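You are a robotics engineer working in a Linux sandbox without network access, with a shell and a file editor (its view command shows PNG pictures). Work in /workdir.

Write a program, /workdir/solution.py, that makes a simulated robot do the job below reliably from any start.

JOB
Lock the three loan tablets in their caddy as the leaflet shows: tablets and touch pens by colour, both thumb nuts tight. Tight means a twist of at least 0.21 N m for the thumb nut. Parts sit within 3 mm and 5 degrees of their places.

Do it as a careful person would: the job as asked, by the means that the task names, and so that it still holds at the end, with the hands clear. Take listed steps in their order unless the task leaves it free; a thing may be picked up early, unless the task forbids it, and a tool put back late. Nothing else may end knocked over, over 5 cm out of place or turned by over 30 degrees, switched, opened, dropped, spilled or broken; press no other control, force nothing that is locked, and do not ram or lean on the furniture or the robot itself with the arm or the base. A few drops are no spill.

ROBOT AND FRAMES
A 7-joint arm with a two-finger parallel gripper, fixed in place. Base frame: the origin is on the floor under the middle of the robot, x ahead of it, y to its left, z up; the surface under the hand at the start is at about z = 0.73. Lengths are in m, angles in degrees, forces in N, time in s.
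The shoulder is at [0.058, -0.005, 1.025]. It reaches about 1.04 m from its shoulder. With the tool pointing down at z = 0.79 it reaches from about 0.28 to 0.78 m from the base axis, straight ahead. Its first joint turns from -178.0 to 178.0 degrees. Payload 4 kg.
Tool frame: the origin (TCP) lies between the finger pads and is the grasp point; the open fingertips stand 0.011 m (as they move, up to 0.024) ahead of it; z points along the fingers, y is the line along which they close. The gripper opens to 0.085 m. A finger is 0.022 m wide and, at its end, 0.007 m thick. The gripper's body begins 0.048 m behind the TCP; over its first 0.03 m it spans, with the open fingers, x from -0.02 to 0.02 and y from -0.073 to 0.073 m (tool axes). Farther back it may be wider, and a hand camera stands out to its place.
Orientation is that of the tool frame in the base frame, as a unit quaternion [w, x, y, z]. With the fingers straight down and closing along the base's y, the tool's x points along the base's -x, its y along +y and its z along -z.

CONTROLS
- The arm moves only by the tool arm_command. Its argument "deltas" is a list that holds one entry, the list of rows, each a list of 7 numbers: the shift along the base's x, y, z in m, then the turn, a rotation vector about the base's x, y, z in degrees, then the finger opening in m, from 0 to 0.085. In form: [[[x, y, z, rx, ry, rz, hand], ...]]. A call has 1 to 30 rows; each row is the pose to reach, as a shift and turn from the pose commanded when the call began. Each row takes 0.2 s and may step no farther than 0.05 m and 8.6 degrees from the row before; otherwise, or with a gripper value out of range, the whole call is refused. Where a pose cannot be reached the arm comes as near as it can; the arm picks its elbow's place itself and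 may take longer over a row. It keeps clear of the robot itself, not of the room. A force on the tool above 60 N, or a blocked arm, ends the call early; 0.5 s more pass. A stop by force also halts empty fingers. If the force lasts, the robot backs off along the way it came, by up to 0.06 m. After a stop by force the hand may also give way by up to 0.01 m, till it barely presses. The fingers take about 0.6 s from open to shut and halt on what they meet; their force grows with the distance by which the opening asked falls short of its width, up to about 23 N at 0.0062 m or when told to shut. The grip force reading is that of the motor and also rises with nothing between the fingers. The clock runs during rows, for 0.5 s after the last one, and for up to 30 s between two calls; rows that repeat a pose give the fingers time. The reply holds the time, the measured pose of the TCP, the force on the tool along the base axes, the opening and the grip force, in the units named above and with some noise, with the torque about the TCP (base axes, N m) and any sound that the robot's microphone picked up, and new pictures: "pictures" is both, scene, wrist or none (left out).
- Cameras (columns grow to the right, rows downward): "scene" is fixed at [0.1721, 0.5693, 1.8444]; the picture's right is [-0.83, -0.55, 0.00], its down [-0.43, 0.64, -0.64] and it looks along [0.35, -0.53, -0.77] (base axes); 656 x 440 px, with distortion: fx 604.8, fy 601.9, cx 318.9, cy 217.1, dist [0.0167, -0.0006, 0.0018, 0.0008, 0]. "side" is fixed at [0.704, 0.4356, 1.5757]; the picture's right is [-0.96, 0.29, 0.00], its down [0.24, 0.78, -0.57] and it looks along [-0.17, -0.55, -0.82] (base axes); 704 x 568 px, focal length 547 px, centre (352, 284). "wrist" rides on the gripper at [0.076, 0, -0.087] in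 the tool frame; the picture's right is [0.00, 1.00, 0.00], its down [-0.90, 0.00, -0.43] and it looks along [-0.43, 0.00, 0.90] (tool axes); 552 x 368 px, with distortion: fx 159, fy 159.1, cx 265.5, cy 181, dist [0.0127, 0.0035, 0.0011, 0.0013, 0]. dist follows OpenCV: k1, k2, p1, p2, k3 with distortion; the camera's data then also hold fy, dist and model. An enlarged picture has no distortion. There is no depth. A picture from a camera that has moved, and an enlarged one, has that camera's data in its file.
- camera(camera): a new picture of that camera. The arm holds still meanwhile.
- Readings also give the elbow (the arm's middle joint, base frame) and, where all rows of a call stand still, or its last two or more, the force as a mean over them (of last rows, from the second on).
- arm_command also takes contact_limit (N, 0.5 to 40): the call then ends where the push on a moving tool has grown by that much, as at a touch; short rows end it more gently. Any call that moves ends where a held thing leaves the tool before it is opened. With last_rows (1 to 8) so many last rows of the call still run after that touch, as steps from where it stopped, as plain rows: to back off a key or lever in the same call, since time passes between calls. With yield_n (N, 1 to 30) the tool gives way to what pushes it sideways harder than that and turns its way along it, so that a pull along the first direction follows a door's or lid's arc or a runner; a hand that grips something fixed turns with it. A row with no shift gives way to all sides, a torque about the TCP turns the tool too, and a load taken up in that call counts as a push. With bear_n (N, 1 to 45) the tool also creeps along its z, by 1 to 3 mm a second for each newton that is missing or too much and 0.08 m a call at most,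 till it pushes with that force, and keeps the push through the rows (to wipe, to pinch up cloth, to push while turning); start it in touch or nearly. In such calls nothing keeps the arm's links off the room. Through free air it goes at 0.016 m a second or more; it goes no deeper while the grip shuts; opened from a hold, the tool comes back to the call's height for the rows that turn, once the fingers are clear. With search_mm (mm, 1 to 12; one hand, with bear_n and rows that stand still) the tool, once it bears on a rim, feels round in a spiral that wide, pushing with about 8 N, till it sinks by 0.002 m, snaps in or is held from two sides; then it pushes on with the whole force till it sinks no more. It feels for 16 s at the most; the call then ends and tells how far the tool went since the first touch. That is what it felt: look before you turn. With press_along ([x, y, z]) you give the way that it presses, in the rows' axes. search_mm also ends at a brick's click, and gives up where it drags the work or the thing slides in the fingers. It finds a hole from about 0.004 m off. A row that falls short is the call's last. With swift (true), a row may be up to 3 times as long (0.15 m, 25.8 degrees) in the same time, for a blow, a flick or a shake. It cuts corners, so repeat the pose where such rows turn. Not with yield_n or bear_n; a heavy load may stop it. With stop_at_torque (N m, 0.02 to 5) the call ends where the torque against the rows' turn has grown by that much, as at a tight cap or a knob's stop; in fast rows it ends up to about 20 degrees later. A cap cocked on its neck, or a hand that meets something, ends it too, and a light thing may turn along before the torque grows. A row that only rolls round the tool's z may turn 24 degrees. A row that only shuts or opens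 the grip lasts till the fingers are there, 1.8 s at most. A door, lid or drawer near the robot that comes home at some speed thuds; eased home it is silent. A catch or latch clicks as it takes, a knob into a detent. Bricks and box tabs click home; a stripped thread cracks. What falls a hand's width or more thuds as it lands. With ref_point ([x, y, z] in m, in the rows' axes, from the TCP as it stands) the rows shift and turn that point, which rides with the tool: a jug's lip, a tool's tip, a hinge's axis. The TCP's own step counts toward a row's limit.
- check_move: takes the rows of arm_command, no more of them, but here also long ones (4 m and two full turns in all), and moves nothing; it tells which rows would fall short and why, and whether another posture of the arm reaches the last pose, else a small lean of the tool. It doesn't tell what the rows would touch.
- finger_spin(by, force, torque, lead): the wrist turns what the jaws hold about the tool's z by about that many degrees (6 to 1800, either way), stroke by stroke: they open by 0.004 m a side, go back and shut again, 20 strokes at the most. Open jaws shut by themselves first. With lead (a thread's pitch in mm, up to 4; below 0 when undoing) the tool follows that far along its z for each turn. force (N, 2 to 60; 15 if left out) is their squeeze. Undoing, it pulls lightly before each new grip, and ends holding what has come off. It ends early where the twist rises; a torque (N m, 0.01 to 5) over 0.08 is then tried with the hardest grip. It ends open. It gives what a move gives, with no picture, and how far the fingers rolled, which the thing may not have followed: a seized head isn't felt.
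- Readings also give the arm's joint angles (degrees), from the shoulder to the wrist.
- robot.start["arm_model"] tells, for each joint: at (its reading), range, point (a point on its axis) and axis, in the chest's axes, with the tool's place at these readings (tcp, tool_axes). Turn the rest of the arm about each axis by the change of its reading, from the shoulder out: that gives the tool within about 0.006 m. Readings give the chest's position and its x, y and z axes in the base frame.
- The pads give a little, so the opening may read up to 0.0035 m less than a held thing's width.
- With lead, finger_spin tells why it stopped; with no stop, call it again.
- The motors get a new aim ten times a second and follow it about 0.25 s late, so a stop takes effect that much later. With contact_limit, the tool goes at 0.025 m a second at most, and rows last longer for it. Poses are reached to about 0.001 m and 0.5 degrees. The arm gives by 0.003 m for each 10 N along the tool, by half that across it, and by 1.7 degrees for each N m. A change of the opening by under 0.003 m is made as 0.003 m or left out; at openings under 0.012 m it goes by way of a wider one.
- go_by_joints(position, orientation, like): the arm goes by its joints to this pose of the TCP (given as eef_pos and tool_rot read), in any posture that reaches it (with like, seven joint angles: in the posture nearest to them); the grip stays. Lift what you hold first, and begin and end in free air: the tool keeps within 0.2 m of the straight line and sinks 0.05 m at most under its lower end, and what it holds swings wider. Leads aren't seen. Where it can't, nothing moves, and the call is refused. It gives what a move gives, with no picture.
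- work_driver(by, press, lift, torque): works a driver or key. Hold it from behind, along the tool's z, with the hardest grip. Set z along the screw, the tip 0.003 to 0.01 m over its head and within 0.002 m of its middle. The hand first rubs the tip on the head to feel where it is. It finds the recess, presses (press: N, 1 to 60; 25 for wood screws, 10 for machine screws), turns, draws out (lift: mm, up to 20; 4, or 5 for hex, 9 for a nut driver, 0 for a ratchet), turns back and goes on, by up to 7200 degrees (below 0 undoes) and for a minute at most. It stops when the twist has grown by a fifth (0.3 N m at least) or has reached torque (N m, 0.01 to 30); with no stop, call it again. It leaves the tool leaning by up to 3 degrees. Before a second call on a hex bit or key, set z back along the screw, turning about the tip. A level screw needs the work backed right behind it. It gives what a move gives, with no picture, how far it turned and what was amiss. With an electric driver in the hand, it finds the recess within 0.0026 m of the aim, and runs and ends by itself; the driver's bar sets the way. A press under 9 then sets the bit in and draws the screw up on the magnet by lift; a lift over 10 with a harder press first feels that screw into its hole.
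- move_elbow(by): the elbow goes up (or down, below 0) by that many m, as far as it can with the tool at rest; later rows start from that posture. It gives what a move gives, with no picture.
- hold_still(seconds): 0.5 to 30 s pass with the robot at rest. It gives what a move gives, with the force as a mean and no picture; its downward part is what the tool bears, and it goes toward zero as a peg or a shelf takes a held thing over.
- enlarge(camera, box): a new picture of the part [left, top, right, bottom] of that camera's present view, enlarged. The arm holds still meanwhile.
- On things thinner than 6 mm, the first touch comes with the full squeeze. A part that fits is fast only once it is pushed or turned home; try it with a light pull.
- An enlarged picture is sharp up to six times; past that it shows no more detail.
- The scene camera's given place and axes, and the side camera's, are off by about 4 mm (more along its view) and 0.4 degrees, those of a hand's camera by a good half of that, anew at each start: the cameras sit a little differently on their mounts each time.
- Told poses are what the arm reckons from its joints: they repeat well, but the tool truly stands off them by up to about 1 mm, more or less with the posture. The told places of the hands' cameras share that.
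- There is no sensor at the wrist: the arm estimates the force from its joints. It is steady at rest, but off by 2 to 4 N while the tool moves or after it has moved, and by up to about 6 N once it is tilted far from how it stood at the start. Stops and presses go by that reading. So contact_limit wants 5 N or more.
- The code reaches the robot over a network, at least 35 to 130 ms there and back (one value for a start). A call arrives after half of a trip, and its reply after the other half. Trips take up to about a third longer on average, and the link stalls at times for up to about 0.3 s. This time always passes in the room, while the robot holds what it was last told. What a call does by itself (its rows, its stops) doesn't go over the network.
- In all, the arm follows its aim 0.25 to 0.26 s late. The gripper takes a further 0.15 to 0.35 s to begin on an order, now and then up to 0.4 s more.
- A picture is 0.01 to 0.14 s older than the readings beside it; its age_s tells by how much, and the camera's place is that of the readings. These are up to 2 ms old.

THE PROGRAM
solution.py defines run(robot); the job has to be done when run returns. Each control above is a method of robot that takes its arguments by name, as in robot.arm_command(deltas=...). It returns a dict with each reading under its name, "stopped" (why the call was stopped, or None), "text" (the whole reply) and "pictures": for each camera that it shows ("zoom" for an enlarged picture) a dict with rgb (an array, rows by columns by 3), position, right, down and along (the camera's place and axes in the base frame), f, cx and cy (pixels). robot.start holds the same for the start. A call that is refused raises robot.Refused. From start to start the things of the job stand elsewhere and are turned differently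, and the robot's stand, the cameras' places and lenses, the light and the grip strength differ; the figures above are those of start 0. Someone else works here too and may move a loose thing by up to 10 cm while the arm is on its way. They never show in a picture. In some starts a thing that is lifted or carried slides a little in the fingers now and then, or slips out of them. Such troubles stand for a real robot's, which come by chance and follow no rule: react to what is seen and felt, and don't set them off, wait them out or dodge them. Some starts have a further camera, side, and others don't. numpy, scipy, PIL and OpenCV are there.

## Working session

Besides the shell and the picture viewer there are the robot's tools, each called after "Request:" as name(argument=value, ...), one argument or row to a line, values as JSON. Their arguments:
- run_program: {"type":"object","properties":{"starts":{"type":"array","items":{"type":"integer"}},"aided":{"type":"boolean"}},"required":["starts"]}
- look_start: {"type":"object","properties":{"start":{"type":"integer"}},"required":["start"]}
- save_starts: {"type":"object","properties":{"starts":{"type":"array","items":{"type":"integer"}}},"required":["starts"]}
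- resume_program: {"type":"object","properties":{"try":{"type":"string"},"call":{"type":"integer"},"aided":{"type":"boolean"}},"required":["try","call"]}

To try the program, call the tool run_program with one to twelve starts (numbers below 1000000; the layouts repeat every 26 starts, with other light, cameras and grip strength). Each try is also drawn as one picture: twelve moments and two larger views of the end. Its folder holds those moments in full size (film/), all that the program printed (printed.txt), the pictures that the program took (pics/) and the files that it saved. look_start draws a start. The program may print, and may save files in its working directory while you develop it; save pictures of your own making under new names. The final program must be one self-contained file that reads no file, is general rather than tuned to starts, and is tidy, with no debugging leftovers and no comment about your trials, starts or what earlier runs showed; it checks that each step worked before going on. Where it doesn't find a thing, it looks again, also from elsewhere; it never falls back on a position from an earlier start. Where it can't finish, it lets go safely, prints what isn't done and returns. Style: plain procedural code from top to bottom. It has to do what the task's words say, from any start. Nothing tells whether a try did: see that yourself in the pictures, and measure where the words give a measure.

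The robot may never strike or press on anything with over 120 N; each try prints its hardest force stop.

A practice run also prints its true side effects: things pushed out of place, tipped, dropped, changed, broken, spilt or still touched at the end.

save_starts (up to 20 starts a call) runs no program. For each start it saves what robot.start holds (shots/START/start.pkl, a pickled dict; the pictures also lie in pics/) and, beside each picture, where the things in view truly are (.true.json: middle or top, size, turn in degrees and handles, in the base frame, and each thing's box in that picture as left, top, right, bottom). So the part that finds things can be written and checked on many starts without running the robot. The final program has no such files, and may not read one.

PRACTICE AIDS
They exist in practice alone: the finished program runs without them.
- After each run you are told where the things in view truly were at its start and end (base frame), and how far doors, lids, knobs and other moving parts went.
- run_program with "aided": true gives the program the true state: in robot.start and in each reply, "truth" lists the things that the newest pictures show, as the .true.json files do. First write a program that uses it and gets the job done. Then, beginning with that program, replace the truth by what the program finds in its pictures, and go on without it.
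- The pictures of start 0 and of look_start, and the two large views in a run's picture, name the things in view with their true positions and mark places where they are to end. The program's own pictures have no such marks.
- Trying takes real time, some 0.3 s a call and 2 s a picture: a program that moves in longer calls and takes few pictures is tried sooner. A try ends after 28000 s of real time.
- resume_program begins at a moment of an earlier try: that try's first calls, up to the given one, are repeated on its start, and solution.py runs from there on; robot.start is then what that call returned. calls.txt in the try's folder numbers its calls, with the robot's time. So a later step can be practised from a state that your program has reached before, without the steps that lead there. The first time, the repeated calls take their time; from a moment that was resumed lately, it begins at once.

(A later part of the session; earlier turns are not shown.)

```bash
cd /workdir && cat src/f_find.py src/f_stray.py
```

```text
# ----------------------------------------------------------------------------------- finding things

def survey(near):
    """Views over the table from high up, beginning on the side of a point."""
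    stations = [(angle, 0.42, 25, (127, 30, 403, 214)) for angle in (0, -40, 40, -75, 75)]
    stations += [(angle, 0.33, 5, (127, 30, 403, 214)) for angle in (0, -50, 50)]
    stations += [(angle, 0.6, 30, (127, 50, 403, 234)) for angle in (-15, 15, -45, 45, -70, 70)]
    for angle, distance, tilt, box in sorted(stations, key=lambda station: abs(station[0] - bearing(near)) + 700 * abs(station[1] - 0.42)):
        if world.held is None:
            world.opening = WIDE
        tool = lifted(high_pose(angle, distance, tilt), body())
        if room(tool) >= 0.02:
            travel(tool)
            world.views.append(enlarged_view(box))
            yield world.views[-1]


def views_round(point):
    """A wide view from above a place where something has been, and then views from elsewhere."""
    look_at(point, height=1.12)
    yield take_view([*point[:2], world.table], 0.2)
    yield from survey(point)


def base_view(base):
    return take_view(corners(base @ pose(-0.014), (0.264, 0.208, 0)))


def fit_base(view, base, reach, spread=(0.005, 0.005, 0.0005, 0, 0, 2)):
    known, world.base = world.base, base
    found = fit(view, base_outline(), base, spread, blockers(view), reach)
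    world.base = known
    return found


def spot_base(view):
    """The best fit of the base among the places where its three rings show in a row."""
    rings = np.vstack([circle(PEN_HOLES, row, 0, 0.024, colour) for colour, row in COLOUR_ROWS.items()])
    rough = [fit(view, rings, raised(frame, BASE_HEIGHT) @ pose(), (0.01, 0.01, 0, 0, 0, 5), reach=0.006).pose
             for frame in spot(view, BASE_PATCHES, range(0, 360, 5), 0.3)[:3]]
    return best_fit(fit_base(view, frame @ pose(PEN_HOLES, yaw=yaw) @ pose(-PEN_HOLES), 0.005, (0.005, 0.005, 0.003, 0, 0, 2))
                    for frame in rough for yaw in (0, -2, 2))


def track_base(reach=0.004):
    """Takes the base's pose from a new picture; tells whether it was still about where it was thought."""
    found = fit_base(base_view(world.base), world.base, reach)
    if found.share > 0.5 and found.support > 0.08:
        world.base = found.pose
        world.base[2, 3] = world.table + BASE_HEIGHT
    return found.share > 0.5


def find_base():
    last = world.base
    for view in survey(np.array([0.5, -0.1, TABLE])) if last is None else views_round(last[:3, 3]):
        found = spot_base(view)
        if found.share > 0.35:
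            world.base = found.pose
            look_at(world.base[:3, 3], heading(world.base))
            if track_base(0.006):
                return
            world.base = last
    raise Setback("the caddy's base was not found")


def fit_fingers():
    set_fingers(0.0)
    view = take_view(apply(world.tool, finger_outline()[:, :3]))
    spread = (0.003, 0.003, 0.003, 0.5, 0.5, 0.5)
    return best_fit(fit(view, finger_outline(), view.tool @ pose(x, y), spread, reach=0.003)
                    for x, y in product((0, -0.004, 0.004), (0, -0.003, 0.003)))


def calibrate():
    """Finds how the hand camera truly sits, from pictures of the base from all sides and of the fingers."""
    sights = []
    for turn, tilt in ((0, 10), (70, 5), (0, 35), (-70, 5)):
        middle = apply(world.base, (-0.014, 0, 0))
        look_at(middle, bearing(middle) + turn, tilt)
        view = base_view(world.base)
        sights.append(best_fit(fit_base(view, world.base @ pose(x, y), 0.005, (0.005, 0.005, 0.005, 0.5, 0.5, 1))
                               for x, y in ((0, 0), (0.004, 0), (-0.004, 0), (0, 0.004), (0, -0.004))))
        if sights[-1].share < 0.6:
            raise Setback("the base is no longer where it was")
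    fingers = fit_fingers()
    if fingers.share < 0.7:
        raise Setback("the fingers were not made out")
    base = pose(*world.base[:2, 3], TABLE + BASE_HEIGHT, heading(world.base))

    def eye(change):
        return CAMERA_MOUNT @ nudge(change[6:12]) @ np.diag([1, 1, 1 + change[12], 1])

    def misfits(change):
        slack = change[13:].reshape(-1, 6)      # the arm stands a little off each told pose
        return np.concatenate([2 * misfit(fingers.edges, fingers.edges.view.tool, eye(change))]
                              + [misfit(sight.edges, base @ nudge(change), nudge(off) @ eye(change)) / 3
                                 for sight, off in zip(sights, slack)])

    spread = [0.01, 0.01, 0.0008, 0, 0, 2, 0.0022, 0.0022, 0.004, 0.25, 0.25, 0.25, 0.007]
    change = solve(misfits, spread + len(sights) * [0.0004, 0.0004, 0.0004, 0.08, 0.08, 0.08], 0.02 / 25)
    world.eye, world.base = eye(change), base @ nudge(change)
    world.table = world.base[2, 3] - BASE_HEIGHT


def fit_part(view, part, frame, solids, reach=0.004, lengthwise=0.004):
    cocked = part.kind is BAR and part.seated       # one end of it may hang on a post
    spread = (0 if part.kind is TABLET else lengthwise, 0.004, 0.005 * cocked, 0, 3 * cocked, 0 if part.kind.turns is ANY_TURN else 2)
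    for scope in (0.008 if cocked else reach, 0.002):
        found = fit(view, part_outline(part.kind, part.colour, seen_from(view, frame), part.seated), frame, spread, solids, scope)
        frame = found.pose
    return found


def ridge(view, part, points, across):
    """The tone at some points of a plate's top edge, and by how much it there stands out from both sides."""
    def tones(aside):
        return np.log(sample(view, view.light, points + aside * across) + 0.01) @ TONES[part.colour or "light"]

    sides = [np.min([tones(side * (part.kind.size[1] / 2 + aside)) for aside in (0.0015, 0.0035, 0.0055)], 0) for side in (-1, 1)]
    return tones(0), tones(0) - np.maximum(*sides)


def overhang(view, part, frame, end):
    """How far an end of a plate's top edge shows beyond its place in a pose."""
    shifts = np.arange(-0.02, 0.02, 0.00025)
    place = plate_end(part.kind, "light", seen_from(view, frame), end)[0][:, :3].mean(0)
    tone, contrast = ridge(view, part, apply(frame, place + np.outer(shifts, [end, 0, 0])), frame[:3, 1])
    alike = tone - np.median(tone[:20]) + 0.6
    return shifts[np.cumsum(np.clip(np.minimum(contrast - 0.19, alike), -0.1, 0.1)).argmax()]


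def plate_shows(view, part, frame):
    """Whether a plate's top edge stands out and ends where it should.  A tablet's may run on into its pen's ring."""
    length, _, height = part.kind.size
    _, contrast = ridge(view, part, apply(frame, [(x, 0, height) for x in np.linspace(-0.4, 0.4, 21) * length]), frame[:3, 1])
    ends = np.array([overhang(view, part, frame, end) for end in (-1, 1)])
    return np.median(contrast) > 0.19 and (abs(ends + 0.001).max() < 0.004 if part.kind is DIVIDER else abs(ends.min()) < 0.007)


def top_of(kind, frame):
    return corners(frame, kind.size)[1::2]


def fit_rack(view, frames):
    return best_fit(fit(view, rack_outline(seen_from(view, frame)), frame, (0.01, 0.01, 0, 0, 0, 3), reach=0.007) for frame in frames)


def spot_rack(view):
    """The pose of the rack if it shows at a place where three coloured tablets stand side by side."""
    for frame in spot(view, RACK_PATCHES, range(0, 180, 4), 0.25)[:8]:
        outward = frame @ pose(yaw=0 if abs(wrap(heading(frame) - bearing(frame[:3, 3]))) < 90 else 180)
        found = fit_rack(view, [outward @ pose(x) for x in (0, -0.012, 0.012, -0.024, 0.024)])
        if found.support > 0.35:
            return found.pose
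    return None


def stock_rack(view):
    """Tells the dividers, tablets and pens in the rack apart; false if some are not there."""
    for part, row in zip(parts_of(DIVIDER), RACK_DIVIDERS):
        part.pose = world.rack @ pose(0, row, RACK_FLOOR)
    for kind, place in [(TABLET, (0, row)) for row in RACK_TABLETS] + [(PEN, place) for place in RACK_PENS]:
        frame = world.rack @ pose(*place, RACK_FLOOR)
        length, width, height = kind.size
        top, face = (np.log(sample(view, view.light, apply(frame, [(x * length, y, height - down) for x in (-0.2, 0, 0.2)])) + 0.002).mean(0)
                     for y, down in ((0, 0.002), (width / 2, 0.02)))
        part = max(parts_of(kind), key=lambda part: top @ TONES[part.colour])
        if top @ TONES[part.colour] > 0.4:
            screen = kind is TABLET and face @ TONES[part.colour] < 0.25 * top @ TONES[part.colour]
            part.pose = frame @ pose(yaw=180 * screen)      # the screen is on a tablet's -y side
    return all(part.pose is not None for part in parts_of(TABLET) + parts_of(PEN))


def find_rack():
    for view in chain(world.views[::-1], survey(np.array([0.5, 0.1, TABLE]))):
        rough = spot_rack(view)
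        if rough is not None:
            look_at(apply(rough, (0, 0.1, 0)), heading(rough), height=1.1)
            view = take_view(corners(rough @ pose(0, 0.08), (0.24, 0.27, 0.138)))
            found = fit_rack(view, [rough @ pose(x, y) for x, y in product(np.linspace(-0.03, 0.03, 7), (0, -0.008, 0.008))])
            if found.support > 0.45:
                world.rack = found.pose
                if stock_rack(view):
                    return
                world.rack = None
    raise Setback("the rack with the tablets was not found")


def spot_loose(view, part):
    """Fits of a loose part wherever its colour and size show, best first, leaving out known things and other kits."""
    kind = part.kind
    taken = surroundings(part)
    frames = [frame for frame in spot(view, LOOSE_PATCHES[kind.name], range(0, 180, 4) if kind is BAR else (0,), 0.3)
              if norm((frame - world.rack)[:3, 3]) < KIT_RADIUS and clearance(apply(frame, [(0, 0, kind.size[2] / 2)]), taken) > 0.004]
    return sorted((fit_part(view, part, frame, [], 0.008 if kind is BAR else 0.005) for frame in frames[:25]), key=lambda found: -found.support)


def inspect(part, frame):
    """The pose of a part as its top shows it near a place under the camera, or None if it is not there."""
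    view = take_view(top_of(part.kind, frame), 0.02)
    solids = blockers(view, part)
    if part.kind in PLATES:
        fits = (fit_part(view, part, frame @ pose(0, aside), solids, reach)
                for aside, reach in ((0, 0.004), (0, 0.002), (0.003, 0.002), (-0.003, 0.002), (0.007, 0.004), (-0.007, 0.004)))
        return next((found.pose for found in fits if found.share > 0.4 and plate_shows(view, part, found.pose)), None)
    found = fit_part(view, part, frame, solids)
    if found.share < 0.7:
        found = best_fit([found, *(fit_part(view, part, frame @ pose(*0.007 * direction(angle)), solids) for angle in range(0, 360, 45))])
    if found.share < 0.7 and part.kind.name in LOOSE_PATCHES and not part.seated:
        found = best_fit([found, *spot_loose(view, part)])
    return found.pose if found.share > 0.6 else None


def inspect_place(part, frame):
    """Looks down on a place outside the caddy."""
    part.seated = False
    look_at(frame[:3, 3], None if part.kind.turns is ANY_TURN else heading(frame))
    return inspect(part, frame)


def inspect_seat(part):
    """Looks down on a part's seat; a pen from a little aside, so that its top stands out from its ring."""
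    part.seated = True
    for _ in range(2):
        seat = world.base @ part.seat
        look_at(apply(seat, (0.06 if part.kind is PEN else 0, 0, 0)), heading(world.base))
        if track_base():
            break
        find_base()
    seat = raised(world.base @ part.seat, max(0, part.rise))
    found = inspect(part, seat)
    part.seated = found is not None and found[2, 3] < seat[2, 3] + 0.0035
    return found


def search(part, views):
    """Looks for a loose part in some views and checks each likely place from above."""
    tried = []
    for view in views:
        for found in spot_loose(view, part)[:3]:
            if found.support > 0.52 and all(norm(found.pose[:3, 3] - place) > 0.015 for place in tried):
                tried.append(found.pose[:3, 3])
                confirmed = inspect_place(part, found.pose)
                if confirmed is not None:
                    return confirmed
    return None


# ------------------------------------------------------------------------ finding a part that fell

def tone_of(part):
    return part.colour or {DIVIDER.name: "pale", SLEEVE.name: "dark", BAR.name: "red", NUT.name: "yellow"}[part.kind.name]


def hull_points(kind):
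    """The corners of the convex body of a part, as far as it has the part's colour."""
    length, width, height = kind.size
    if kind.turns is ANY_TURN:
        feet = [(0, 0.018), (NUT_HUB, width)] if kind is NUT else [(PEN_TIP * (kind is PEN), width)]
        return np.vstack([circle(0, 0, z, diameter, "dark")[:, :3] for z, diameter in [*feet, (height, width)]])
    if kind is BAR:
        return corners(np.eye(4), kind.size)
    foot = kind.corner if kind is TABLET else 0.003
    return np.array([(end * (length / 2 - bend + bend * np.cos(angle)), y, z + up * bend * (np.sin(angle) - 1))
                     for end, y, angle in product((-1, 1), (-width / 2, width / 2), np.linspace(0, np.pi / 2, 7))
                     for z, up, bend in ((height, 1, kind.corner), (0, -1, foot))])


def silhouette(part, camera):
    """The outline of a part in any pose, for a camera at this place in the part's frame."""
    points = hull_points(part.kind)
    rays = (points - camera) / norm(points - camera, axis=1)[:, None]
    flat = rays @ np.linalg.svd(rays.mean(0)[None])[2][1:].T
    ring = cv2.convexHull(flat.astype(np.float32), returnPoints=False).ravel()
    ring = np.append(ring, ring[0])
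    way = np.append(0, np.cumsum(norm(np.diff(flat[ring], axis=0), axis=1)))
    stations = np.linspace(0, way[-1], 160, endpoint=False)
    places = np.array([np.interp(stations, way, column) for column in points[ring].T]).T
    along = np.diff(points[ring], axis=0)[np.searchsorted(way, stations, "right") - 1]
    out = np.cross(along, places - camera)
    out *= np.sign(((places - points.mean(0)) * out).sum(1))[:, None]
    return np.hstack([places, along / norm(along, axis=1)[:, None], out / norm(out, axis=1)[:, None], np.tile(TONES[tone_of(part)], (160, 1))])


def evidence(view, part):
    """How much each pixel speaks for the part (up to 0.5) or against it, given what else is known to show there."""
    red, green, blue = np.log(view.light + 0.002).transpose(2, 0, 1)
    if part.kind is DIVIDER:
        table = green > np.median(green)
        cool = cv2.GaussianBlur(blue - red, (0, 0), 1.5)
        likeness = np.minimum.reduce([(cool - np.median(cool[table]) - 0.14) / 0.2, (green - np.median(green[table]) + 0.9) / 0.4,
                                      (0.35 - abs(red - green - 0.1)) / 0.2])
    elif part.kind is SLEEVE:
        likeness = (np.median(green) - np.maximum(red, blue) - 1.2) / 0.6
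    else:
        likeness = colour_maps(view)[tone_of(part)] - 0.5
    height, width = green.shape
    pixels = np.array([(column, row, 1) for row in np.arange(1.5, height, 4) for column in np.arange(1.5, width, 4)])
    points = apply(view.tool @ world.eye, pixels @ inv(view.lens).T)
    alike = [block(place_of(other), other.kind.size) for other in world.parts
             if other is not part and place_of(other) is not None and tone_of(other) == tone_of(part)]

    def shown(solids):
        mask = np.isfinite(first_hit(view, points, solids)).reshape(len(range(2, height + 1, 4)), -1).astype(np.uint8)
        return cv2.resize(cv2.dilate(mask, np.ones((2, 2))), (width, height), interpolation=cv2.INTER_LINEAR) > 0

    hiding = [solid for solid in blockers(view, part) if np.max(apply(solid[0], np.atleast_2d(solid[2]))[:, 2]) > TABLE + 0.04]
    gain = np.clip(likeness, -0.5, 0.5)
    gain[shown(hiding) & (gain < 0)] = 0
    gain[shown([*alike, *furniture()[3:], hiding[-1]])] = 0
    return gain.astype(np.float32)


def cover(part, views, gains, centres, turns):
    """For many poses of a part's middle at once: how much evidence its body covers in the views."""
    length, width, height = part.kind.size
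    size = np.array([length, width, height - PEN_TIP * (part.kind is PEN)])
    counts = np.maximum(1, np.round(size / np.prod(size) ** (1 / 3) * 3.6)).astype(int)
    inside = np.array(list(product(*[(np.arange(count) + 0.5) / count - 0.5 for count in counts]))) * size
    points = (centres[:, None] + inside @ turns.transpose(0, 2, 1)).reshape(-1, 3)
    total = 0
    for view, gain in zip(views, gains):
        columns, rows = project(view, points).astype(np.float32).T.reshape(2, len(centres), -1)
        rays = centres - seen_from(view, np.eye(4))
        area = abs(np.einsum("ni,nij->nj", rays / norm(rays, axis=1)[:, None], turns)) @ (1 / size) * size.min()
        total = total + area * cv2.remap(gain, columns, rows, cv2.INTER_LINEAR).mean(1)
    return total / len(views)


def guess_pose(part, views, gains, pixel):
    """The pose that best explains a patch of colour round a pixel of the first view, found by random search."""
    random, count = np.random.default_rng(0), 600
    length, width, height = part.kind.size
    camera = views[0].tool @ world.eye
    ray = camera[:3, :3] @ inv(views[0].lens) @ [*pixel, 1]
    centres = camera[:3, 3] + np.outer((world.table + random.uniform(0, 0.09, count) - camera[2, 3]) / ray[2], ray)
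    turns = Rotation.random(count, random).as_matrix()
    for scatter in np.geomspace(1, 0.04, 24):
        best = np.argsort(-cover(part, views, gains, centres, turns))[:count // 10]
        centres, turns = np.repeat(centres[best], 10, 0), np.repeat(turns[best], 10, 0)
        steps = scatter * random.normal(size=(count, 6)) * (np.arange(count) % 10 > 0)[:, None]
        centres = centres + steps[:, :3] * 0.08 * max(part.kind.size)
        turns = Rotation.from_rotvec(steps[:, 3:] * 0.3).as_matrix() @ turns
        centres[:, 2] = np.maximum(centres[:, 2], world.table + abs(turns[:, 2]) @ part.kind.size / 2 - 0.006)
    frame = pose(*centres[0])
    frame[:3, :3] = turns[0]
    return frame


def fit_stray(part, views, frame, reach=0.006):
    """Moves a pose until the part's silhouette lies on the edges of all the views."""
    middle = pose(z=part.kind.size[2] / 2)
    spread = (0.005, 0.005, 0.005, 5, 5, 0 if part.kind.turns is ANY_TURN else 5)

    def moved(change):
        return frame @ middle @ nudge(change) @ inv(middle)

    for scope in np.minimum(reach, (reach, 0.004, 0.002, 0.001)):
        outlines = [silhouette(part, seen_from(view, frame)) for view in views]
        visible = [outline[in_sight(view, apply(frame, outline[:, :3]), blockers(view, part))] for view, outline in zip(views, outlines)]
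        edges = [find_edges(view, outline, frame, scope) for view, outline in zip(views, visible) if len(outline)]
        if not edges:
            return Record(pose=frame, share=0.0, support=0.0)
        frame = moved(solve(lambda change: np.concatenate([misfit(found, moved(change)) for found in edges]), spread, scope))
    count = sum((abs(misfit(found, frame)) < np.maximum(0.0005, 0.7 * norm(found.across, axis=1))).sum() for found in edges)
    return Record(pose=frame, share=count / sum(map(len, visible)), support=count / sum(map(len, outlines)))


def tip_darkness(views, frame):
    """How dark the place is at which a pen in this pose has its tip."""
    return np.mean([sample(view, colour_maps(view)["dark"], apply(frame, [(0, 0, 0.006), (0, 0, 0.009)])) for view in views])


def spot_stray(part, views):
    """Fits of a part in any pose to the largest patches of its colour that are not accounted for, best first."""
    gains = [evidence(view, part) for view in views]
    fits = []
    for first in range(len(views)):
        order = np.roll(np.arange(len(views)), -first)
        _, _, stats, middles = cv2.connectedComponentsWithStats(cv2.morphologyEx((gains[first] > 0.1).astype(np.uint8), cv2.MORPH_OPEN, np.ones((3, 3))))
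        sides = np.sort(part.kind.size)[1:] * views[first].lens[0, 0] / 0.32
        for index in np.argsort(abs(np.log(stats[1:, 4] / np.prod(sides))))[:3] + 1:
            middle = guess_pose(part, [views[k] for k in order], [gains[k] for k in order], middles[index])
            ends = [middle @ pose(roll=roll) @ pose(z=-(part.kind.size[2] + PEN_TIP * (part.kind is PEN)) / 2) for roll in (0, 180)]
            both = [fit_stray(part, views, frame) for frame in ends]
            fits.append(max(both, key=lambda found: tip_darkness(views, found.pose) if part.kind is PEN else found.support))
    return sorted(fits, key=lambda found: -found.support)


def views_about(points, aside):
    """Views of some points from above and from three sides."""
    views = []
    for x, y in ((0, 0), (0, aside), (0, -aside), (-aside, 0)):
        with suppress(Setback):
            look_at(points.mean(0) + world.rack[:3, :3] @ [x, y, 0])
            views.append(take_view(points, 0.015))
    return views


def settle(kind, frame):
    """Takes out of a fitted pose what cannot be seen or cannot be: a round part's roll, which of two like
    ends is the top, and a slight lean of something that stands on a flat face."""
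    middle, axis = middle_of(kind, frame), frame[:3, 2]
    if kind is DIVIDER:
        return frame if frame[2, 1] < 0 else frame @ pose(yaw=180)      # its y side is underneath
    if kind is BAR and abs(axis[2]) > 0.99:
        return pose(*middle[:2], ground(middle), heading(frame))
    if kind in (SLEEVE, NUT) and abs(axis[2]) > 0.8:
        hub_up = kind is NUT and apply(frame, (0, 0, NUT_WHEEL))[2] < ground(middle) + kind.size[2] / 2
        return pose(*middle[:2], ground(middle) + hub_up * kind.size[2], roll=hub_up * 180)
    if kind.turns is not ANY_TURN:
        return frame
    if axis[2] < -0.5 or kind is SLEEVE and axis @ (SHOULDER - middle) < 0:
        axis = -axis
    return pose(*middle, np.degrees(np.arctan2(axis[1], axis[0])), np.degrees(np.arccos(axis[2]))) @ pose(z=-kind.size[2] / 2)


def inspect_stray(part, frame):
    """The pose of a part that leans or lies near a pose, from close views, or None if it is not there."""
    views = views_about(corners(frame, part.kind.size), 0.12)
    found = fit_stray(part, views, fit_stray(part, views, settle(part.kind, frame)).pose, 0.002)
    return settle(part.kind, found.pose) if found.share > 0.55 and found.support > 0.3 else None


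def search_stray(part, places):
    """Looks round some places for a part in any pose."""
    for place in places:
        views = views_about(corners(pose(*place[:2], world.table), (0.33, 0.33, 0.1)), 0.17)
        for rough in spot_stray(part, views)[:2]:
            found = inspect_stray(part, rough.pose) if rough.support > 0.18 else None
            if found is not None:
                return found
    return None


def locate(part):
    """Makes sure where a part is: where it was last seen, in its seat, standing anywhere or fallen over."""
    last, found = part.pose, None
    if last is not None and not part.seated:
        found = inspect_place(part, last) if upright(last) else inspect_stray(part, last)
    if last is not None and found is None:
        found = inspect_seat(part)
    if found is None and part.kind.name in LOOSE_PATCHES:
        found = search(part, chain(world.views[::-1], survey(world.rack[:3, 3])) if last is None else views_round(last[:3, 3]))
    if found is not None and part.fell is not None and upright(found):
        closer = inspect_stray(part, found)     # only views from aside tell whether it leans or has turned over
        if closer is not None and not (part.seated and upright(closer)):
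            found, part.seated = closer, False
    if found is None and last is not None:
        middle = last[:3, 3] if part.fell is None else part.fell
        around = [middle + 0.22 * direction(bearing(middle) + angle) for angle in (180, 90, 270, 135, 225)]
        found = search_stray(part, [middle, last[:3, 3], world.base[:3, 3], *around])
    if found is None:
        raise Lost("it was not found")
    part.pose = found
```

```bash
cd /workdir && cat src/c_vision.py src/d_models.py; cat dev.py; cat ttip.py; cat res.sh; cat build.sh
```

```text
# ---------------------------------------------------------------------------------------- pictures

# Where the hand camera sits on the tool by design; its axes are right, down and along.
CAMERA_MOUNT = pose(0.0757, 0, -0.0871, pitch=-25.47) @ pose(yaw=90)


def told_camera(picture):
    frame = np.eye(4)
    axes = np.array([picture["right"], picture["down"], picture["along"]]).T
    frame[:3, :3] = Rotation.from_matrix(axes).as_matrix()
    frame[:3, 3] = picture["position"]
    return frame


def lens_of(picture):
    return np.array([[picture["f"], 0, picture["cx"]], [0, picture.get("fy", picture["f"]), picture["cy"]], [0, 0, 1]])


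def as_view(picture):
    """A picture in linear light, with its lens and the pose of the tool that took it."""
    tool = shifted(told_camera(picture) @ inv(CAMERA_MOUNT), -world.camera_bias)
    light = (np.asarray(picture["rgb"], np.float32) / 255) ** 2.2
    return Record(light=cv2.GaussianBlur(light, (0, 0), 0.8), lens=lens_of(picture), tool=tool)


def seen_from(view, frame):
    """The place of a view's camera in a frame."""
    return (inv(frame) @ view.tool @ world.eye)[:3, 3]


def project(view, points, eye=None):
    local = apply(inv(view.tool @ (world.eye if eye is None else eye)), points) @ view.lens.T
    return local[:, :2] / np.maximum(local[:, 2:], 1e-3)


def enlarged_view(box):
    return as_view(world.robot.enlarge(camera="wrist", box=[int(value) for value in box])["pictures"]["zoom"])


def take_view(points, margin=0.012):
    """An enlarged picture of the hand camera that shows these points and a margin around them."""
    size = np.array(world.picture_size)
    around = np.vstack([np.atleast_2d(points) + margin * direction(angle) for angle in (0, 90, 180, 270)])
    pixels = np.clip(project(Record(tool=world.tool, lens=world.lens), around), 0, size)
    low, high = pixels.min(0), pixels.max(0)
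    half = size / 2 * np.clip(((high - low) / size).max(), 1 / 6, 0.9)
    middle = np.clip((low + high) / 2, half + 1, size - half - 1)
    return enlarged_view((*(middle - half), *(middle + half)))


def colour_maps(view):
    """For each colour of the job, how much each pixel looks like it; "dark" is a log brightness."""
    red, green, blue = np.log(view.light + 0.002).transpose(2, 0, 1)
    warm, cool = red - green, blue - green
    maps = {"pink": np.minimum(np.minimum(warm - 0.55, 1.7 - warm), cool + 0.02), "teal": -0.5 - warm,
            "yellow": np.minimum(-1.3 - cool, warm - 0.12), "red": np.minimum(warm - 1.4, 0.2 - cool)}
    maps = {name: np.clip(0.5 + value / 0.2, 0, 1) for name, value in maps.items()}
    maps["dark"] = -np.maximum(np.maximum(red, green), blue) / 1.5
    return maps


def sample(view, image, points):
    columns, rows = project(view, points).astype(np.float32).T[:, None]
    return cv2.remap(image, columns, rows, cv2.INTER_LINEAR)[0]


def spot(view, patches, yaws, least):
    """Rough poses on the table, best first, of a thing made of patches that stand out in colour.

    A patch is (its possible colours, its middle on the thing, its length, its width)."""
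    step, maps = 0.002, colour_maps(view)
    camera = view.tool @ world.eye
    height, width = view.light.shape[:2]
    rays = np.array([[column, row, 1] for column in (0, width) for row in (0, height)]) @ (camera[:3, :3] @ inv(view.lens)).T
    corners = camera[:3, 3] + rays * ((TABLE - camera[2, 3]) / np.minimum(rays[:, 2], -0.3))[:, None]
    middle = corners.mean(0)
    half = int(min(norm(corners - middle, axis=1).max(), 0.5) / step)
    found = []
    for yaw in yaws:
        grid = pose(*middle[:2], world.table, yaw) @ pose(-half * step, -half * step)
        score = np.inf
        for colours, place, length, breadth in patches:
            plane = (inv(camera) @ grid @ pose(*place))[:3, [0, 1, 3]] * [step, step, 1]
            boxes = [tuple(2 * int((side + more) / step / 2) + 1 for side in (length, breadth))
                     for more in (-0.002, 0.002, 0.012)]
            best = -np.inf
            for colour in colours:
                top = cv2.warpPerspective(maps[colour], view.lens @ plane, (2 * half, 2 * half),
                                          flags=cv2.INTER_LINEAR | cv2.WARP_INVERSE_MAP, borderMode=cv2.BORDER_REPLICATE)
                core, inner, outer = (cv2.boxFilter(top, -1, box, normalize=False) for box in boxes)
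                areas = np.prod(boxes, axis=1)
                best = np.maximum(best, core / areas[0] - (outer - inner) / (areas[2] - areas[1]))
            score = np.minimum(score, best).astype(np.float32)
        peaks = (score > least) & (score == cv2.dilate(score, np.ones((11, 11))))
        found += [(score[row, column], grid @ pose(column * step, row * step)) for row, column in np.argwhere(peaks)]
    poses = []
    for _, frame in sorted(found, key=lambda item: -item[0]):
        if all(norm(frame[:3, 3] - other[:3, 3]) > 0.02 or abs(wrap(heading(frame) - heading(other))) > 30 for other in poses):
            poses.append(frame)
    return poses


# ------------------------------------------------------------------------------------ edge fitting
# An outline is an array with one row for each point of an edge: the point, the edge's direction,
# the direction out of the shape, and the tone.

def line(start, end, tone, spacing=0.004):
    """A level edge with its shape on the left."""
    start, end = np.array(start, float), np.array(end, float)
    along = (end - start) / norm(end - start)
    count = max(3, int(norm(end - start) / spacing))
    return np.array([[*(start + (end - start) * (index + 0.5) / count), *along, along[1], -along[0], 0, *TONES[tone]]
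                     for index in range(count)])


def strip(x, y, z, length, width, tone, corner=0.002):
    """The four edges of a level rectangle, short of its corners."""
    ahead, side, end = length / 2, width / 2, max(0.2 * width, width / 2 - corner)
    return np.vstack([line((x - ahead + corner, y - side, z), (x + ahead - corner, y - side, z), tone),
                      line((x + ahead - corner, y + side, z), (x - ahead + corner, y + side, z), tone),
                      line((x + ahead, y - end, z), (x + ahead, y + end, z), tone),
                      line((x - ahead, y + end, z), (x - ahead, y - end, z), tone)])


def circle(x, y, z, diameter, tone):
    return np.array([[*([x, y, z] + direction(angle) * diameter / 2), *direction(angle + 90), *direction(angle), *TONES[tone]]
                     for angle in range(0, 360, 10)])


def placed(frame, outline):
    turn = frame[:3, :3].T
    return np.hstack([apply(frame, outline[:, :3]), outline[:, 3:6] @ turn, outline[:, 6:9] @ turn, outline[:, 9:]])


def first_hit(view, points, solids):
    """For the ray from the camera to each point, the share of the way at which it meets the first solid."""
    least = np.full(len(points), np.inf)
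    for frame, low, high in solids:
        origin = seen_from(view, frame)
        rays = (apply(inv(frame), points) - origin + 1e-9)[:, None]
        first, second = (np.atleast_2d(low) - origin) / rays, (np.atleast_2d(high) - origin) / rays
        enter, leave = np.minimum(first, second).max(2), np.maximum(first, second).min(2)
        least = np.minimum(least, np.where((enter < leave) & (enter > 0), enter, np.inf).min(1))
    return least


def in_sight(view, points, solids):
    """Which of the points lie in the picture with none of the solids before them."""
    pixels = project(view, points)
    inside = ((pixels > 4) & (pixels < np.array(view.light.shape[1::-1]) - 5)).all(1)
    return inside & (first_hit(view, points, solids) > 0.985)


def find_edges(view, outline, frame, reach):
    """For the points of an outline, the clearest edge of their tone within reach, where there is one."""
    points, along, out = np.hsplit(placed(frame, outline)[:, :9], 3)
    pixels = project(view, points)
    along, out = (project(view, points + 1e-4 * way) - pixels for way in (along, out))
    across = along[:, ::-1] * [1, -1] / norm(along, axis=1)[:, None]
    scale = (across * out).sum(1) / 1e-4
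    across, scale = across * np.sign(scale)[:, None], np.maximum(abs(scale), 200)
    rows = np.arange(len(points))

    def sides(offsets):
        """The colours just inside and just outside of each offset."""
        samples = [cv2.remap(view.light, (pixels[:, None] + (offsets + shift)[..., None] * across[:, None]).astype(np.float32),
                             None, cv2.INTER_CUBIC, borderMode=cv2.BORDER_REPLICATE) for shift in (-0.9, -0.4, 0.4, 0.9)]
        return np.maximum(samples[0] + samples[1], 0) / 2, np.maximum(samples[2] + samples[3], 0) / 2

    # The edge is picked by its tone, and then pinned down where the light changes fastest.
    offsets = np.linspace(-1, 1, 41) * (reach * scale[:, None] + 1.5)
    inside, outside = sides(offsets)
    contrast = (np.log((inside + 0.01) / (outside + 0.01)) * outline[:, None, 9:]).sum(2)
    peak = contrast.argmax(1)
    clear = (contrast[rows, peak] > 0.035) & (peak > 0) & (peak < 40)
    offsets = offsets[rows, peak][:, None] + np.linspace(-2, 2, 41)
    inside, outside = sides(offsets)
    step = ((inside - outside) * (inside - outside)[:, 20:21]).sum(2)
    offset = offsets[rows, step.argmax(1)]
    return Record(view=view, points=outline[clear, :3], pixels=(pixels + offset[:, None] * across)[clear],
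                  across=(across / scale[:, None])[clear])


def misfit(edges, frame, eye=None):
    """How far, in the room, each point lies beside the edge that was found for it."""
    return ((project(edges.view, apply(frame, edges.points), eye) - edges.pixels) * edges.across).sum(1)


def nudge(change):
    return pose(*change[:3], yaw=change[5], pitch=change[4], roll=change[3])


def solve(misfits, spread, reach):
    """The change of parameters, each likely within its spread, that brings most misfits to nought."""
    spread = np.array(spread, float)
    free = np.flatnonzero(spread)

    def change(values):
        return np.bincount(free, values, len(spread)) * spread

    def residuals(values):
        errors = misfits(change(values)) / (reach / 4)
        return np.concatenate([np.sign(errors) * np.sqrt(np.log1p(errors ** 2)), values])

    return change(least_squares(residuals, np.zeros(len(free)), max_nfev=15).x)


def fit(view, outline, frame, spread, solids=(), reach=0.004):
    """Moves a pose until its outline lies on the picture's edges.

    The spread tells how far the pose may be off along and about its own axes.  The result tells the
    share of the visible outline that fits, and the support: the share of the whole outline."""
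    for scope in np.minimum(reach, (reach, max(reach / 2, 0.002), 0.0015, 0.0008)):
        visible = outline[in_sight(view, apply(frame, outline[:, :3]), solids)]
        if len(visible) < 10:
            return Record(pose=frame, share=0.0, support=0.0, edges=None)
        edges = find_edges(view, visible, frame, scope)
        frame = frame @ nudge(solve(lambda change: misfit(edges, frame @ nudge(change)), spread, scope))
    count = (abs(misfit(edges, frame)) < np.maximum(0.0005, 0.7 * norm(edges.across, axis=1))).sum()
    return Record(pose=frame, share=count / max(len(visible), 0.04 * len(outline)), support=count / len(outline), edges=edges)


def best_fit(fits):
    return max(fits, key=lambda found: found.support, default=Record(pose=None, share=0.0, support=0.0))


# ----------------------------------------------------------------------------- what things look like

BASE_PATCHES = [((colour,), (PEN_HOLES, row, BASE_HEIGHT), 0.024, 0.024) for colour, row in COLOUR_ROWS.items()]
RACK_PATCHES = [(tuple(COLOUR_ROWS), (0, row, RACK_FLOOR + TABLET.size[2]), *TABLET.size[:2]) for row in RACK_TABLETS]
LOOSE_PATCHES = {SLEEVE.name: [(("dark",), (0, 0, SLEEVE.size[2]), 0.016, 0.016)],
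                 BAR.name: [(("red",), (0, 0, BAR.size[2]), *BAR.size[:2])],
                 NUT.name: [(("yellow",), (0, 0, NUT.size[2]), 0.028, 0.028)]}


def base_outline():
    """The base's rim, its coloured rings and those of its slots and holes that are still empty."""
    outlines = [strip(-0.014, 0, 0, 0.264, 0.208, "grey")]
    outlines += [circle(PEN_HOLES, row, 0, 0.024, colour) for colour, row in COLOUR_ROWS.items()]
    for part in world.parts:
        x, y = part.seat[:2, 3]
        if part.kind is PEN and not part.seated:
            outlines.append(circle(x, y, 0, 0.010, "dark"))
        elif part.kind in PLATES and not part.seated:
            play = 0.0007 if part.kind is DIVIDER else 0.0016
            outlines.append(strip(x, y, 0, part.kind.size[0] + play, part.kind.size[1] + play, "dark"))
    return np.vstack(outlines)


def plate_end(kind, tone, camera, end):
    """The line at which a rounded end of an upright plate turns out of sight, and the slant of the view there."""
    (length, width, height), corner = kind.size, kind.corner
    aside, above = length / 2 - corner - end * camera[0], camera[2] - height + corner
    slant = np.arctan2(aside, above) + np.arcsin(corner / np.hypot(aside, above))
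    x, z = end * (length / 2 - corner + corner * np.cos(slant)), height - corner + corner * np.sin(slant)
    return line((x, -0.3 * end * width, z), (x, 0.3 * end * width, z), tone, width / 20), slant


def plate_outline(kind, tone, camera):
    """The top edge of an upright plate.  A divider's rounded ends count too; a tablet's are too shiny."""
    length, width, height = kind.size
    top = strip(0, 0, height, length - 2 * DIVIDER.corner, width, tone)
    ends = [plate_end(kind, tone, camera, end) for end in (-1, 1) if kind is DIVIDER]
    return np.vstack([top[abs(top[:, 3]) > 0.5], *(edge for edge, slant in ends if slant > -0.02)])


def sleeve_flanks(camera):
    """The sides and the near half of the foot of a sleeve that is seen from aside."""
    width, _, height = SLEEVE.size
    foot = circle(0, 0, 0, width, "dark")
    facing = ((camera - foot[:, :3]) * foot[:, 6:9]).sum(1) > 0
    flanks = foot[facing != np.roll(facing, 1)]
    flanks[:, 3:6] = 0, 0, 1
    count = int(np.ceil(norm(camera[:2]) / (camera[2] - height) * height / 0.0015))
    return [foot[facing], *(placed(pose(z=level), flanks) for level in np.linspace(0, height, min(count, 16) + 2)[1:-1])]


def part_outline(kind, colour, camera, on_post=False):
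    """The edges of a part that stand out, for a camera at this place in the part's frame."""
    length, width, height = kind.size
    if kind in PLATES:
        return plate_outline(kind, colour or "light", camera)
    if kind is PEN:
        rim, more = circle(0, 0, height - 0.0008, width, colour), []
    elif kind is SLEEVE:
        rim, more = circle(0, 0, height, width, "dark"), [circle(0, 0, height, 0.0087, "dark")[::2], *sleeve_flanks(camera)]
    elif kind is NUT:
        rim, more = circle(0, 0, height, 0.0295, "yellow"), [circle(0, 0, height, 0.0085, "dark")]
    else:
        rim, more = strip(0, 0, height, length, width, "red"), [circle(row, 0, height, 0.009, "dark") for row in POST_ROWS]
    sight = camera - rim[:, :3]
    return np.vstack([rim[(sight * rim[:, 6:9]).sum(1) < 0.02 * sight[:, 2]], *([] if on_post else more)])


def rack_outline(camera):
    """The rack's rim and the top edges of the dividers in it."""
    frames = [pose(0, row, RACK_FLOOR) for row in RACK_DIVIDERS]
    tops = [placed(frame, part_outline(DIVIDER, None, apply(inv(frame), camera))) for frame in frames]
    return np.vstack([strip(0, (RACK_LEFT - 0.05) / 2, RACK_TOP, -2 * RACK_NEAR, RACK_LEFT + 0.05, "wood"), *tops])


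def finger_outline():
    """The grey flanks of the shut fingers and the dark seam between them, in the tool's frame."""
    rear, tip, inner, outer = -0.0139, 0.0207, 0.0008, 0.00565
    lines = [line((tip, -0.0005, 0), (tip, 0.0005, 0), "dark", 0.00016)]
    for side in (-1, 1):
        for start, end, spacing in (((rear + 0.001, inner), (tip - 0.002, inner), 0.002),
                                    ((rear + 0.02, outer), (rear + 0.001, outer), 0.002),
                                    ((rear, 0.005), (rear, 0.0015), 0.0006)):
            lines.append(line(*[(x, side * y, 0) for x, y in (start, end)[::side]], "light", spacing))
    return placed(pose(PAD, pitch=-90), np.vstack(lines))




# ---- development logging (not part of the final program)
import pickle, time, traceback
np.set_printoptions(precision=1, suppress=True, linewidth=200)
LOG = []
TRACK = 1
OUT = open('dev.txt', 'w')
def say(*a):
    OUT.write('%6.1f ' % getattr(world, 'clock', 0) + ' '.join(str(x) for x in a) + '\n'); OUT.flush()
def dif(a, b):
    d = inv(b) @ a; return np.r_[d[:3, 3] * 1000, np.degrees(np.arctan2(d[1, 0], d[0, 0]))]
NAMES = {'divider': 'divider', 'tablet': 'loan tablet', 'touch pen': 'touch pen', 'sleeve': 'spacer sleeve', 'lock bar': 'lock bar', 'thumb nut': 'thumb nut'}
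def true_off(kind, frame):
    c = apply(frame, (0, 0, kind.size[2] / 2))
    ts = [t for t in world.truth or [] if t['name'] == NAMES[kind.name]]
    world.off = np.zeros(4)
    if not ts: return ''
    t = min(ts, key=lambda t: norm(t['centre'] - c))
    world.off = np.r_[(t['centre'] - c) @ frame[:3, :3] * 1000, t['tilt'] - np.degrees(np.arccos(min(1, frame[2, 2])))]
    return 'TRUE %s tilt %s' % ((t['centre'] - c) @ frame[:3, :3] * 1000, t['tilt'])
class Spy:
    def __init__(self, robot): self.robot, self.start, self.Refused, self.n = robot, robot.start, robot.Refused, 0
    def __getattr__(self, name):
        def call(**kw):
            r = getattr(self.robot, name)(**kw); self.n += 1
            if 'clock' in r: world.clock = r['clock']; world.reply = r
            if r.get('truth') and name in ('enlarge', 'camera'): world.truth = r['truth']
            if 'heard' in r.get('text', ''): say('   SOUND #%d' % self.n, [l for l in r['text'].split('\n') if 'heard' in l])
            if TRACK and r.get('truth') and getattr(world, 'held', None) is not None and not world.held.seated and name == 'arm_command':
                c = r
                world.truth = c['truth']; note(r)
                text = true_off(world.held.kind, world.tool @ inv(world.hold)); now = world.off
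                if TRACK > 1 or norm(now - getattr(world, 'was', 0 * now)) > 1.9:
                    say('      SLID #%d' % self.n, world.held.kind.name, [f.name for f in traceback.extract_stack() if f.name not in ('outer', 'call', 'send', 'glide')][-3:], 'z %.0f' % (1000 * world.tool[2, 3]), text, r['ft_force'], r['finger_gap'])
                    world.was = now
            if getattr(world, 'held', None) is None: world.was = np.zeros(4)
            if name == 'enlarge': world.pic = r['pictures']['zoom']
            if r.get('stopped') or 'search_mm' in kw:
                say('   #%d' % self.n, name, [l for l in r['text'].split('\n') if not l.startswith(('clock', 'eef', 'tool_rot', 'ft_', 'finger_', 'joint', 'elbow', 'chest', 'truth'))][:4])
            return r
        return call
def spy(name, after=None, before=None):
    inner = globals()[name]
    def outer(*a, **k):
        if before: before(*a, **k)
        t = time.process_time()
        r = inner(*a, **k)
        world.took = time.process_time() - t
        if after: after(r, *a, **k)
        return r
    globals()[name] = outer
def _view(v, box):
    v.n = len(LOG); v.rgb = world.pic['rgb']
    stack = [f.name for f in traceback.extract_stack() if f.name not in ('outer', '_view', 'take_view', 'base_view', 'run', '<genexpr>', '<module>')]
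    LOG.append(dict(tag='/'.join(stack[-2:]), rgb=world.pic['rgb'], lens=v.lens, tool=v.tool, eye=world.eye.copy(), gap=world.gap, truth=world.truth, call=world.robot.n, fits=[],
                    base=None if world.base is None else world.base.copy(), rack=world.rack, table=world.table, hold=world.hold, held=None if world.held is None else [p is world.held for p in world.parts].index(True),
                    parts=[(p.pose, p.seated) for p in world.parts]))
spy('enlarged_view', _view)
def _fit(r, view, outline, frame, spread, solids=(), reach=0):
    LOG[view.n]['fits'].append((r.share, outline.astype(np.float32), r.pose, None if r.edges is None else (r.edges.pixels.astype(np.float32), misfit(r.edges, r.pose).astype(np.float32))))
    LOG[view.n]['fits'] = sorted(LOG[view.n]['fits'], key=lambda f: -f[0])[:4]
spy('fit', _fit)
spy('fit_base', lambda r, view, base, *a: say('   v%d base' % view.n, dif(r.pose, base), '%.2f' % r.share) if len(a) == 1 else None)
def _part(r, view, part, frame, solids, *a):
    kind = part.kind
    if solids: say('   v%d' % view.n, kind.name, dif(r.pose, frame), '%.2f' % r.share, true_off(kind, r.pose))
spy('fit_part', _part)
def _cal(r):
    e = inv(CAMERA_MOUNT) @ world.eye; f = norm(e[:3, 2])
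    say('calibrated', e[:3, 3] * 1000, np.round(Rotation.from_matrix(e[:3, :3] / [1, 1, f]).as_rotvec(degrees=True), 2).tolist(), 'f %.2f%% table %.1f' % (100 * f - 100, 1000 * (world.table - TABLE)), 'cpu %.1f' % world.took)
spy('calibrate', _cal)
spy('find_base', lambda r: say('base', world.base[:3, 3] * 1000, round(heading(world.base), 1), 'cpu %.1f' % world.took))
spy('find_rack', lambda r: say('rack', world.rack[:3, 3] * 1000, round(heading(world.rack), 1), 'cpu %.1f' % world.took))
spy('spot_rack', lambda r, view: say('   v%d spot rack' % view.n, r is not None))
spy('spot_base', lambda r, view: say('   v%d spot base %.2f' % (view.n, r.share)))
spy('spot_loose', lambda r, view, part: say('   v%d spot' % view.n, part.kind.name, [(round(float(f.share), 2), (f.pose[:2, 3] * 1000).astype(int).tolist()) for f in r[:4]]))
spy('scoop', before=lambda part, g: say('  SCOOP', g.choice, g.opening, g.next.choice, g.next.start, 'ease %.1f' % g.ease))
spy('grasp', before=lambda part, g: say('  grip', g.choice, g.start, g.seat, 'ease %.1f' % g.ease))
spy('choose_press', lambda r, part, slide, solids: say('  PRESS', None if r is None else ((inv(world.rack) @ r)[:3, 3] * 1000, round(heading(r) - heading(world.rack)), np.round(57.3 * r[2, 0])), 'to', apply(inv(world.rack) @ slide(1), middle_of(part.kind, part.pose)) * 1000, round(heading(slide(1)))))
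spy('make_room', lambda r, part: say('  SLID TO', apply(inv(world.rack), middle_of(part.kind, part.pose)) * 1000, 'cpu %.1f' % world.took))
spy('fit_stray', lambda r, part, views, frame, *a: say('   v%d stray' % views[0].n, part.kind.name, apply(inv(world.rack), middle_of(part.kind, r.pose)) * 1000, 'axis', (inv(world.rack) @ r.pose)[:3, 2] * 57.3, '%.2f %.2f' % (r.share, r.support), true_off(part.kind, r.pose)) if a else None)
spy('spot_stray', lambda r, part, views: say('   v%d spot stray' % views[0].n, [((apply(inv(world.rack), middle_of(part.kind, f.pose)) * 1000).astype(int).tolist(), round(float(f.support), 2)) for f in r[:3]], 'cpu %.1f' % world.took))
spy('install', before=lambda part: say('INSTALL', part.kind.name, part.colour, part.seat[:2, 3] * 1000, 'call', world.robot.n))
spy('grasp', lambda r, part, g: say('  taken gap', world.gap, 'hold', (world.hold - world.grip.hold)[:3, 3] * 1000, 'F', world.reply['finger_force'], 'call', world.robot.n))
spy('lower', lambda r, frame, step: say('   lowered, left %.1f' % (1000 * r), (inv(frame) @ world.tool @ inv(world.hold))[:2, 3] * 1000, 'F', world.reply['ft_force'], 'call', world.robot.n))
def _base(r, *a):
    if world.held is not None: say('   held', true_off(world.held.kind, world.tool @ inv(world.hold)), 'q', world.joints)
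spy('track_base', _base)
spy('slot_in', lambda r, kind, seat: say('  slot_in', r, 'left %.1f' % (1000 * height_over(seat))))
spy('wiggle_down', lambda r, start, depth, *a: say('   wiggled, left %.1f' % (1000 * (world.tool[2, 3] - carry_to(start)[2, 3] + depth)), r, world.reply['ft_force']))
spy('square_up', lambda r, part, stand: say('  SQUARED', (world.hold - world.grip.hold)[:3, 3] * 1000, true_off(part.kind, world.tool @ inv(world.hold))))
spy('pads_slip', lambda r, seat, *a: say('  SLIP', r))
def nut_truth(seat):
    T = world.reply.get('truth')
    if not T: return ''
    n = [t for t in T if t['name'] == 'thumb nut' and norm(t['centre'] - seat[:3, 3]) < 0.03]; b = [t for t in T if t['name'] == 'caddy base']
    return 'nut %s base %s' % ([(t['yaw'], t['centre'][2]) for t in n], [(t['centre'][:2], t['yaw']) for t in b])
spy('stroke_of', lambda r, part: say('  stroke', r))
spy('turn_round', lambda r, seat, angle, height, **k: say('   turned to %.0f h %.1f' % (angle_round(seat, angle), 1000 * height), 'FIRED' if r else '-', round(float(k.get('stop_at_torque', 0)), 2), world.reply['ft_force'], world.gap, nut_truth(seat), 'q', np.round(world.joints).astype(int).tolist()) if world.opening == 0 else say('   back to %.0f' % angle_round(seat, angle), (inv(seat) @ world.tool @ inv(world.hold))[:3, 3] * 1000, world.reply['ft_force'], nut_truth(seat), 'q', np.round(world.joints).astype(int).tolist(), world.reply['elbow']))
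def stroke_end(): return getattr(world, 'ends', (0, 999))[1]
spy('stroke_of', lambda r, part: setattr(world, 'ends', r))
_move = move
def move(target, *a, **k):
    try: return _move(target, *a, **k)
    except Setback as e:
        say('   MOVE FAILED', e, 'off', (world.tool - target)[:3, 3] * 1000, turn_between(target, world.tool), 'q', world.joints, 'wanted', posture(target), 'F', world.reply['ft_force'], 'at', target[:3, 3] * 1000); raise
def _letgo():
    world.last = world.held
    world.truth = world.reply.get('truth')
    if world.held.seated: say('   before release', true_off(world.held.kind, world.base @ world.held.seat))
def _letgone(r):
    world.truth = world.reply.get('truth')
    if world.last.seated: say('   after release', true_off(world.last.kind, world.base @ world.last.seat))
spy('let_go', _letgone, _letgo)
spy('put_back', before=lambda part: say('  PUT BACK'))
_print = print
def print(*a): say('PRINT', *a); _print(*a)
_run = run
def run(robot):
    world.truth = robot.start.get('truth')
    try: _run(Spy(robot))
    except Exception: print(traceback.format_exc()[-900:])
    say('END'); pickle.dump(LOG, open('log.pkl', 'wb'))
from lv import *
for run,n in (('56:75',125),('56:92',123),('52:9',-1)):
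    L=logged(run)
    if n<0: n=[k for k,l in enumerate(L) if 'views_about' in l['tag']][4]
    v=restore(L[n]); part=world.parts[14]; part.seated=False
    if run=='52:9':
        n=[k for k,l in enumerate(L) if 'views_about' in l['tag']][0]; T=[t for t in L[n]['truth'] if t['name']=='thumb nut' and t['tilt']>170][0]; part.pose=pose(*T['centre'][:2],.744,roll=180)
    g=choose_tipping(part)
    if g is None: print(run,None); continue
    tool=part.pose@g.taking
    print(run,g.choice,g.ease,'tool',(inv(world.rack)@tool)[:3].round(3).tolist(),np.round(posture(tool)))
    P=apply(tool,gripper_points(.04))
    for name,s in zip(['rack','holder','shelf','l1','l2','base','p','p','p','p']+[name_of(p) for p in world.parts if p is not part],surroundings(part)):
        c=clearance(P,[s]); w=clearance(apply(tool,[(0,0,-z) for z in np.linspace(.14,.31,18)]),[s])
        if c<.03 or w<.07: print('   ',name,'%.1f'%(c*1000),'wrist axis %.0f'%(w*1000), gripper_points(.04)[np.argmin([clearance(p[None],[s]) for p in P])])
    print('   lowest',P[:,2].min()-world.table,gripper_points(.04)[P[:,2].argmin()])
#!/bin/sh
# res.sh folder call index [file]: builds a program that installs one part from a resumed moment
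echo "RESUME = ('$1', $2, $3)" > /workdir/x_resume.py
sh /workdir/build.sh dev.py rs.py x_resume.py ${4:-x.py}
#!/bin/sh
# build.sh [extra files]: joins src/*.py (and dev files) into solution.py
cd /workdir && cat src/[a-z]_*.py "$@" > solution.py && python3 -m py_compile solution.py && wc -l solution.py
```

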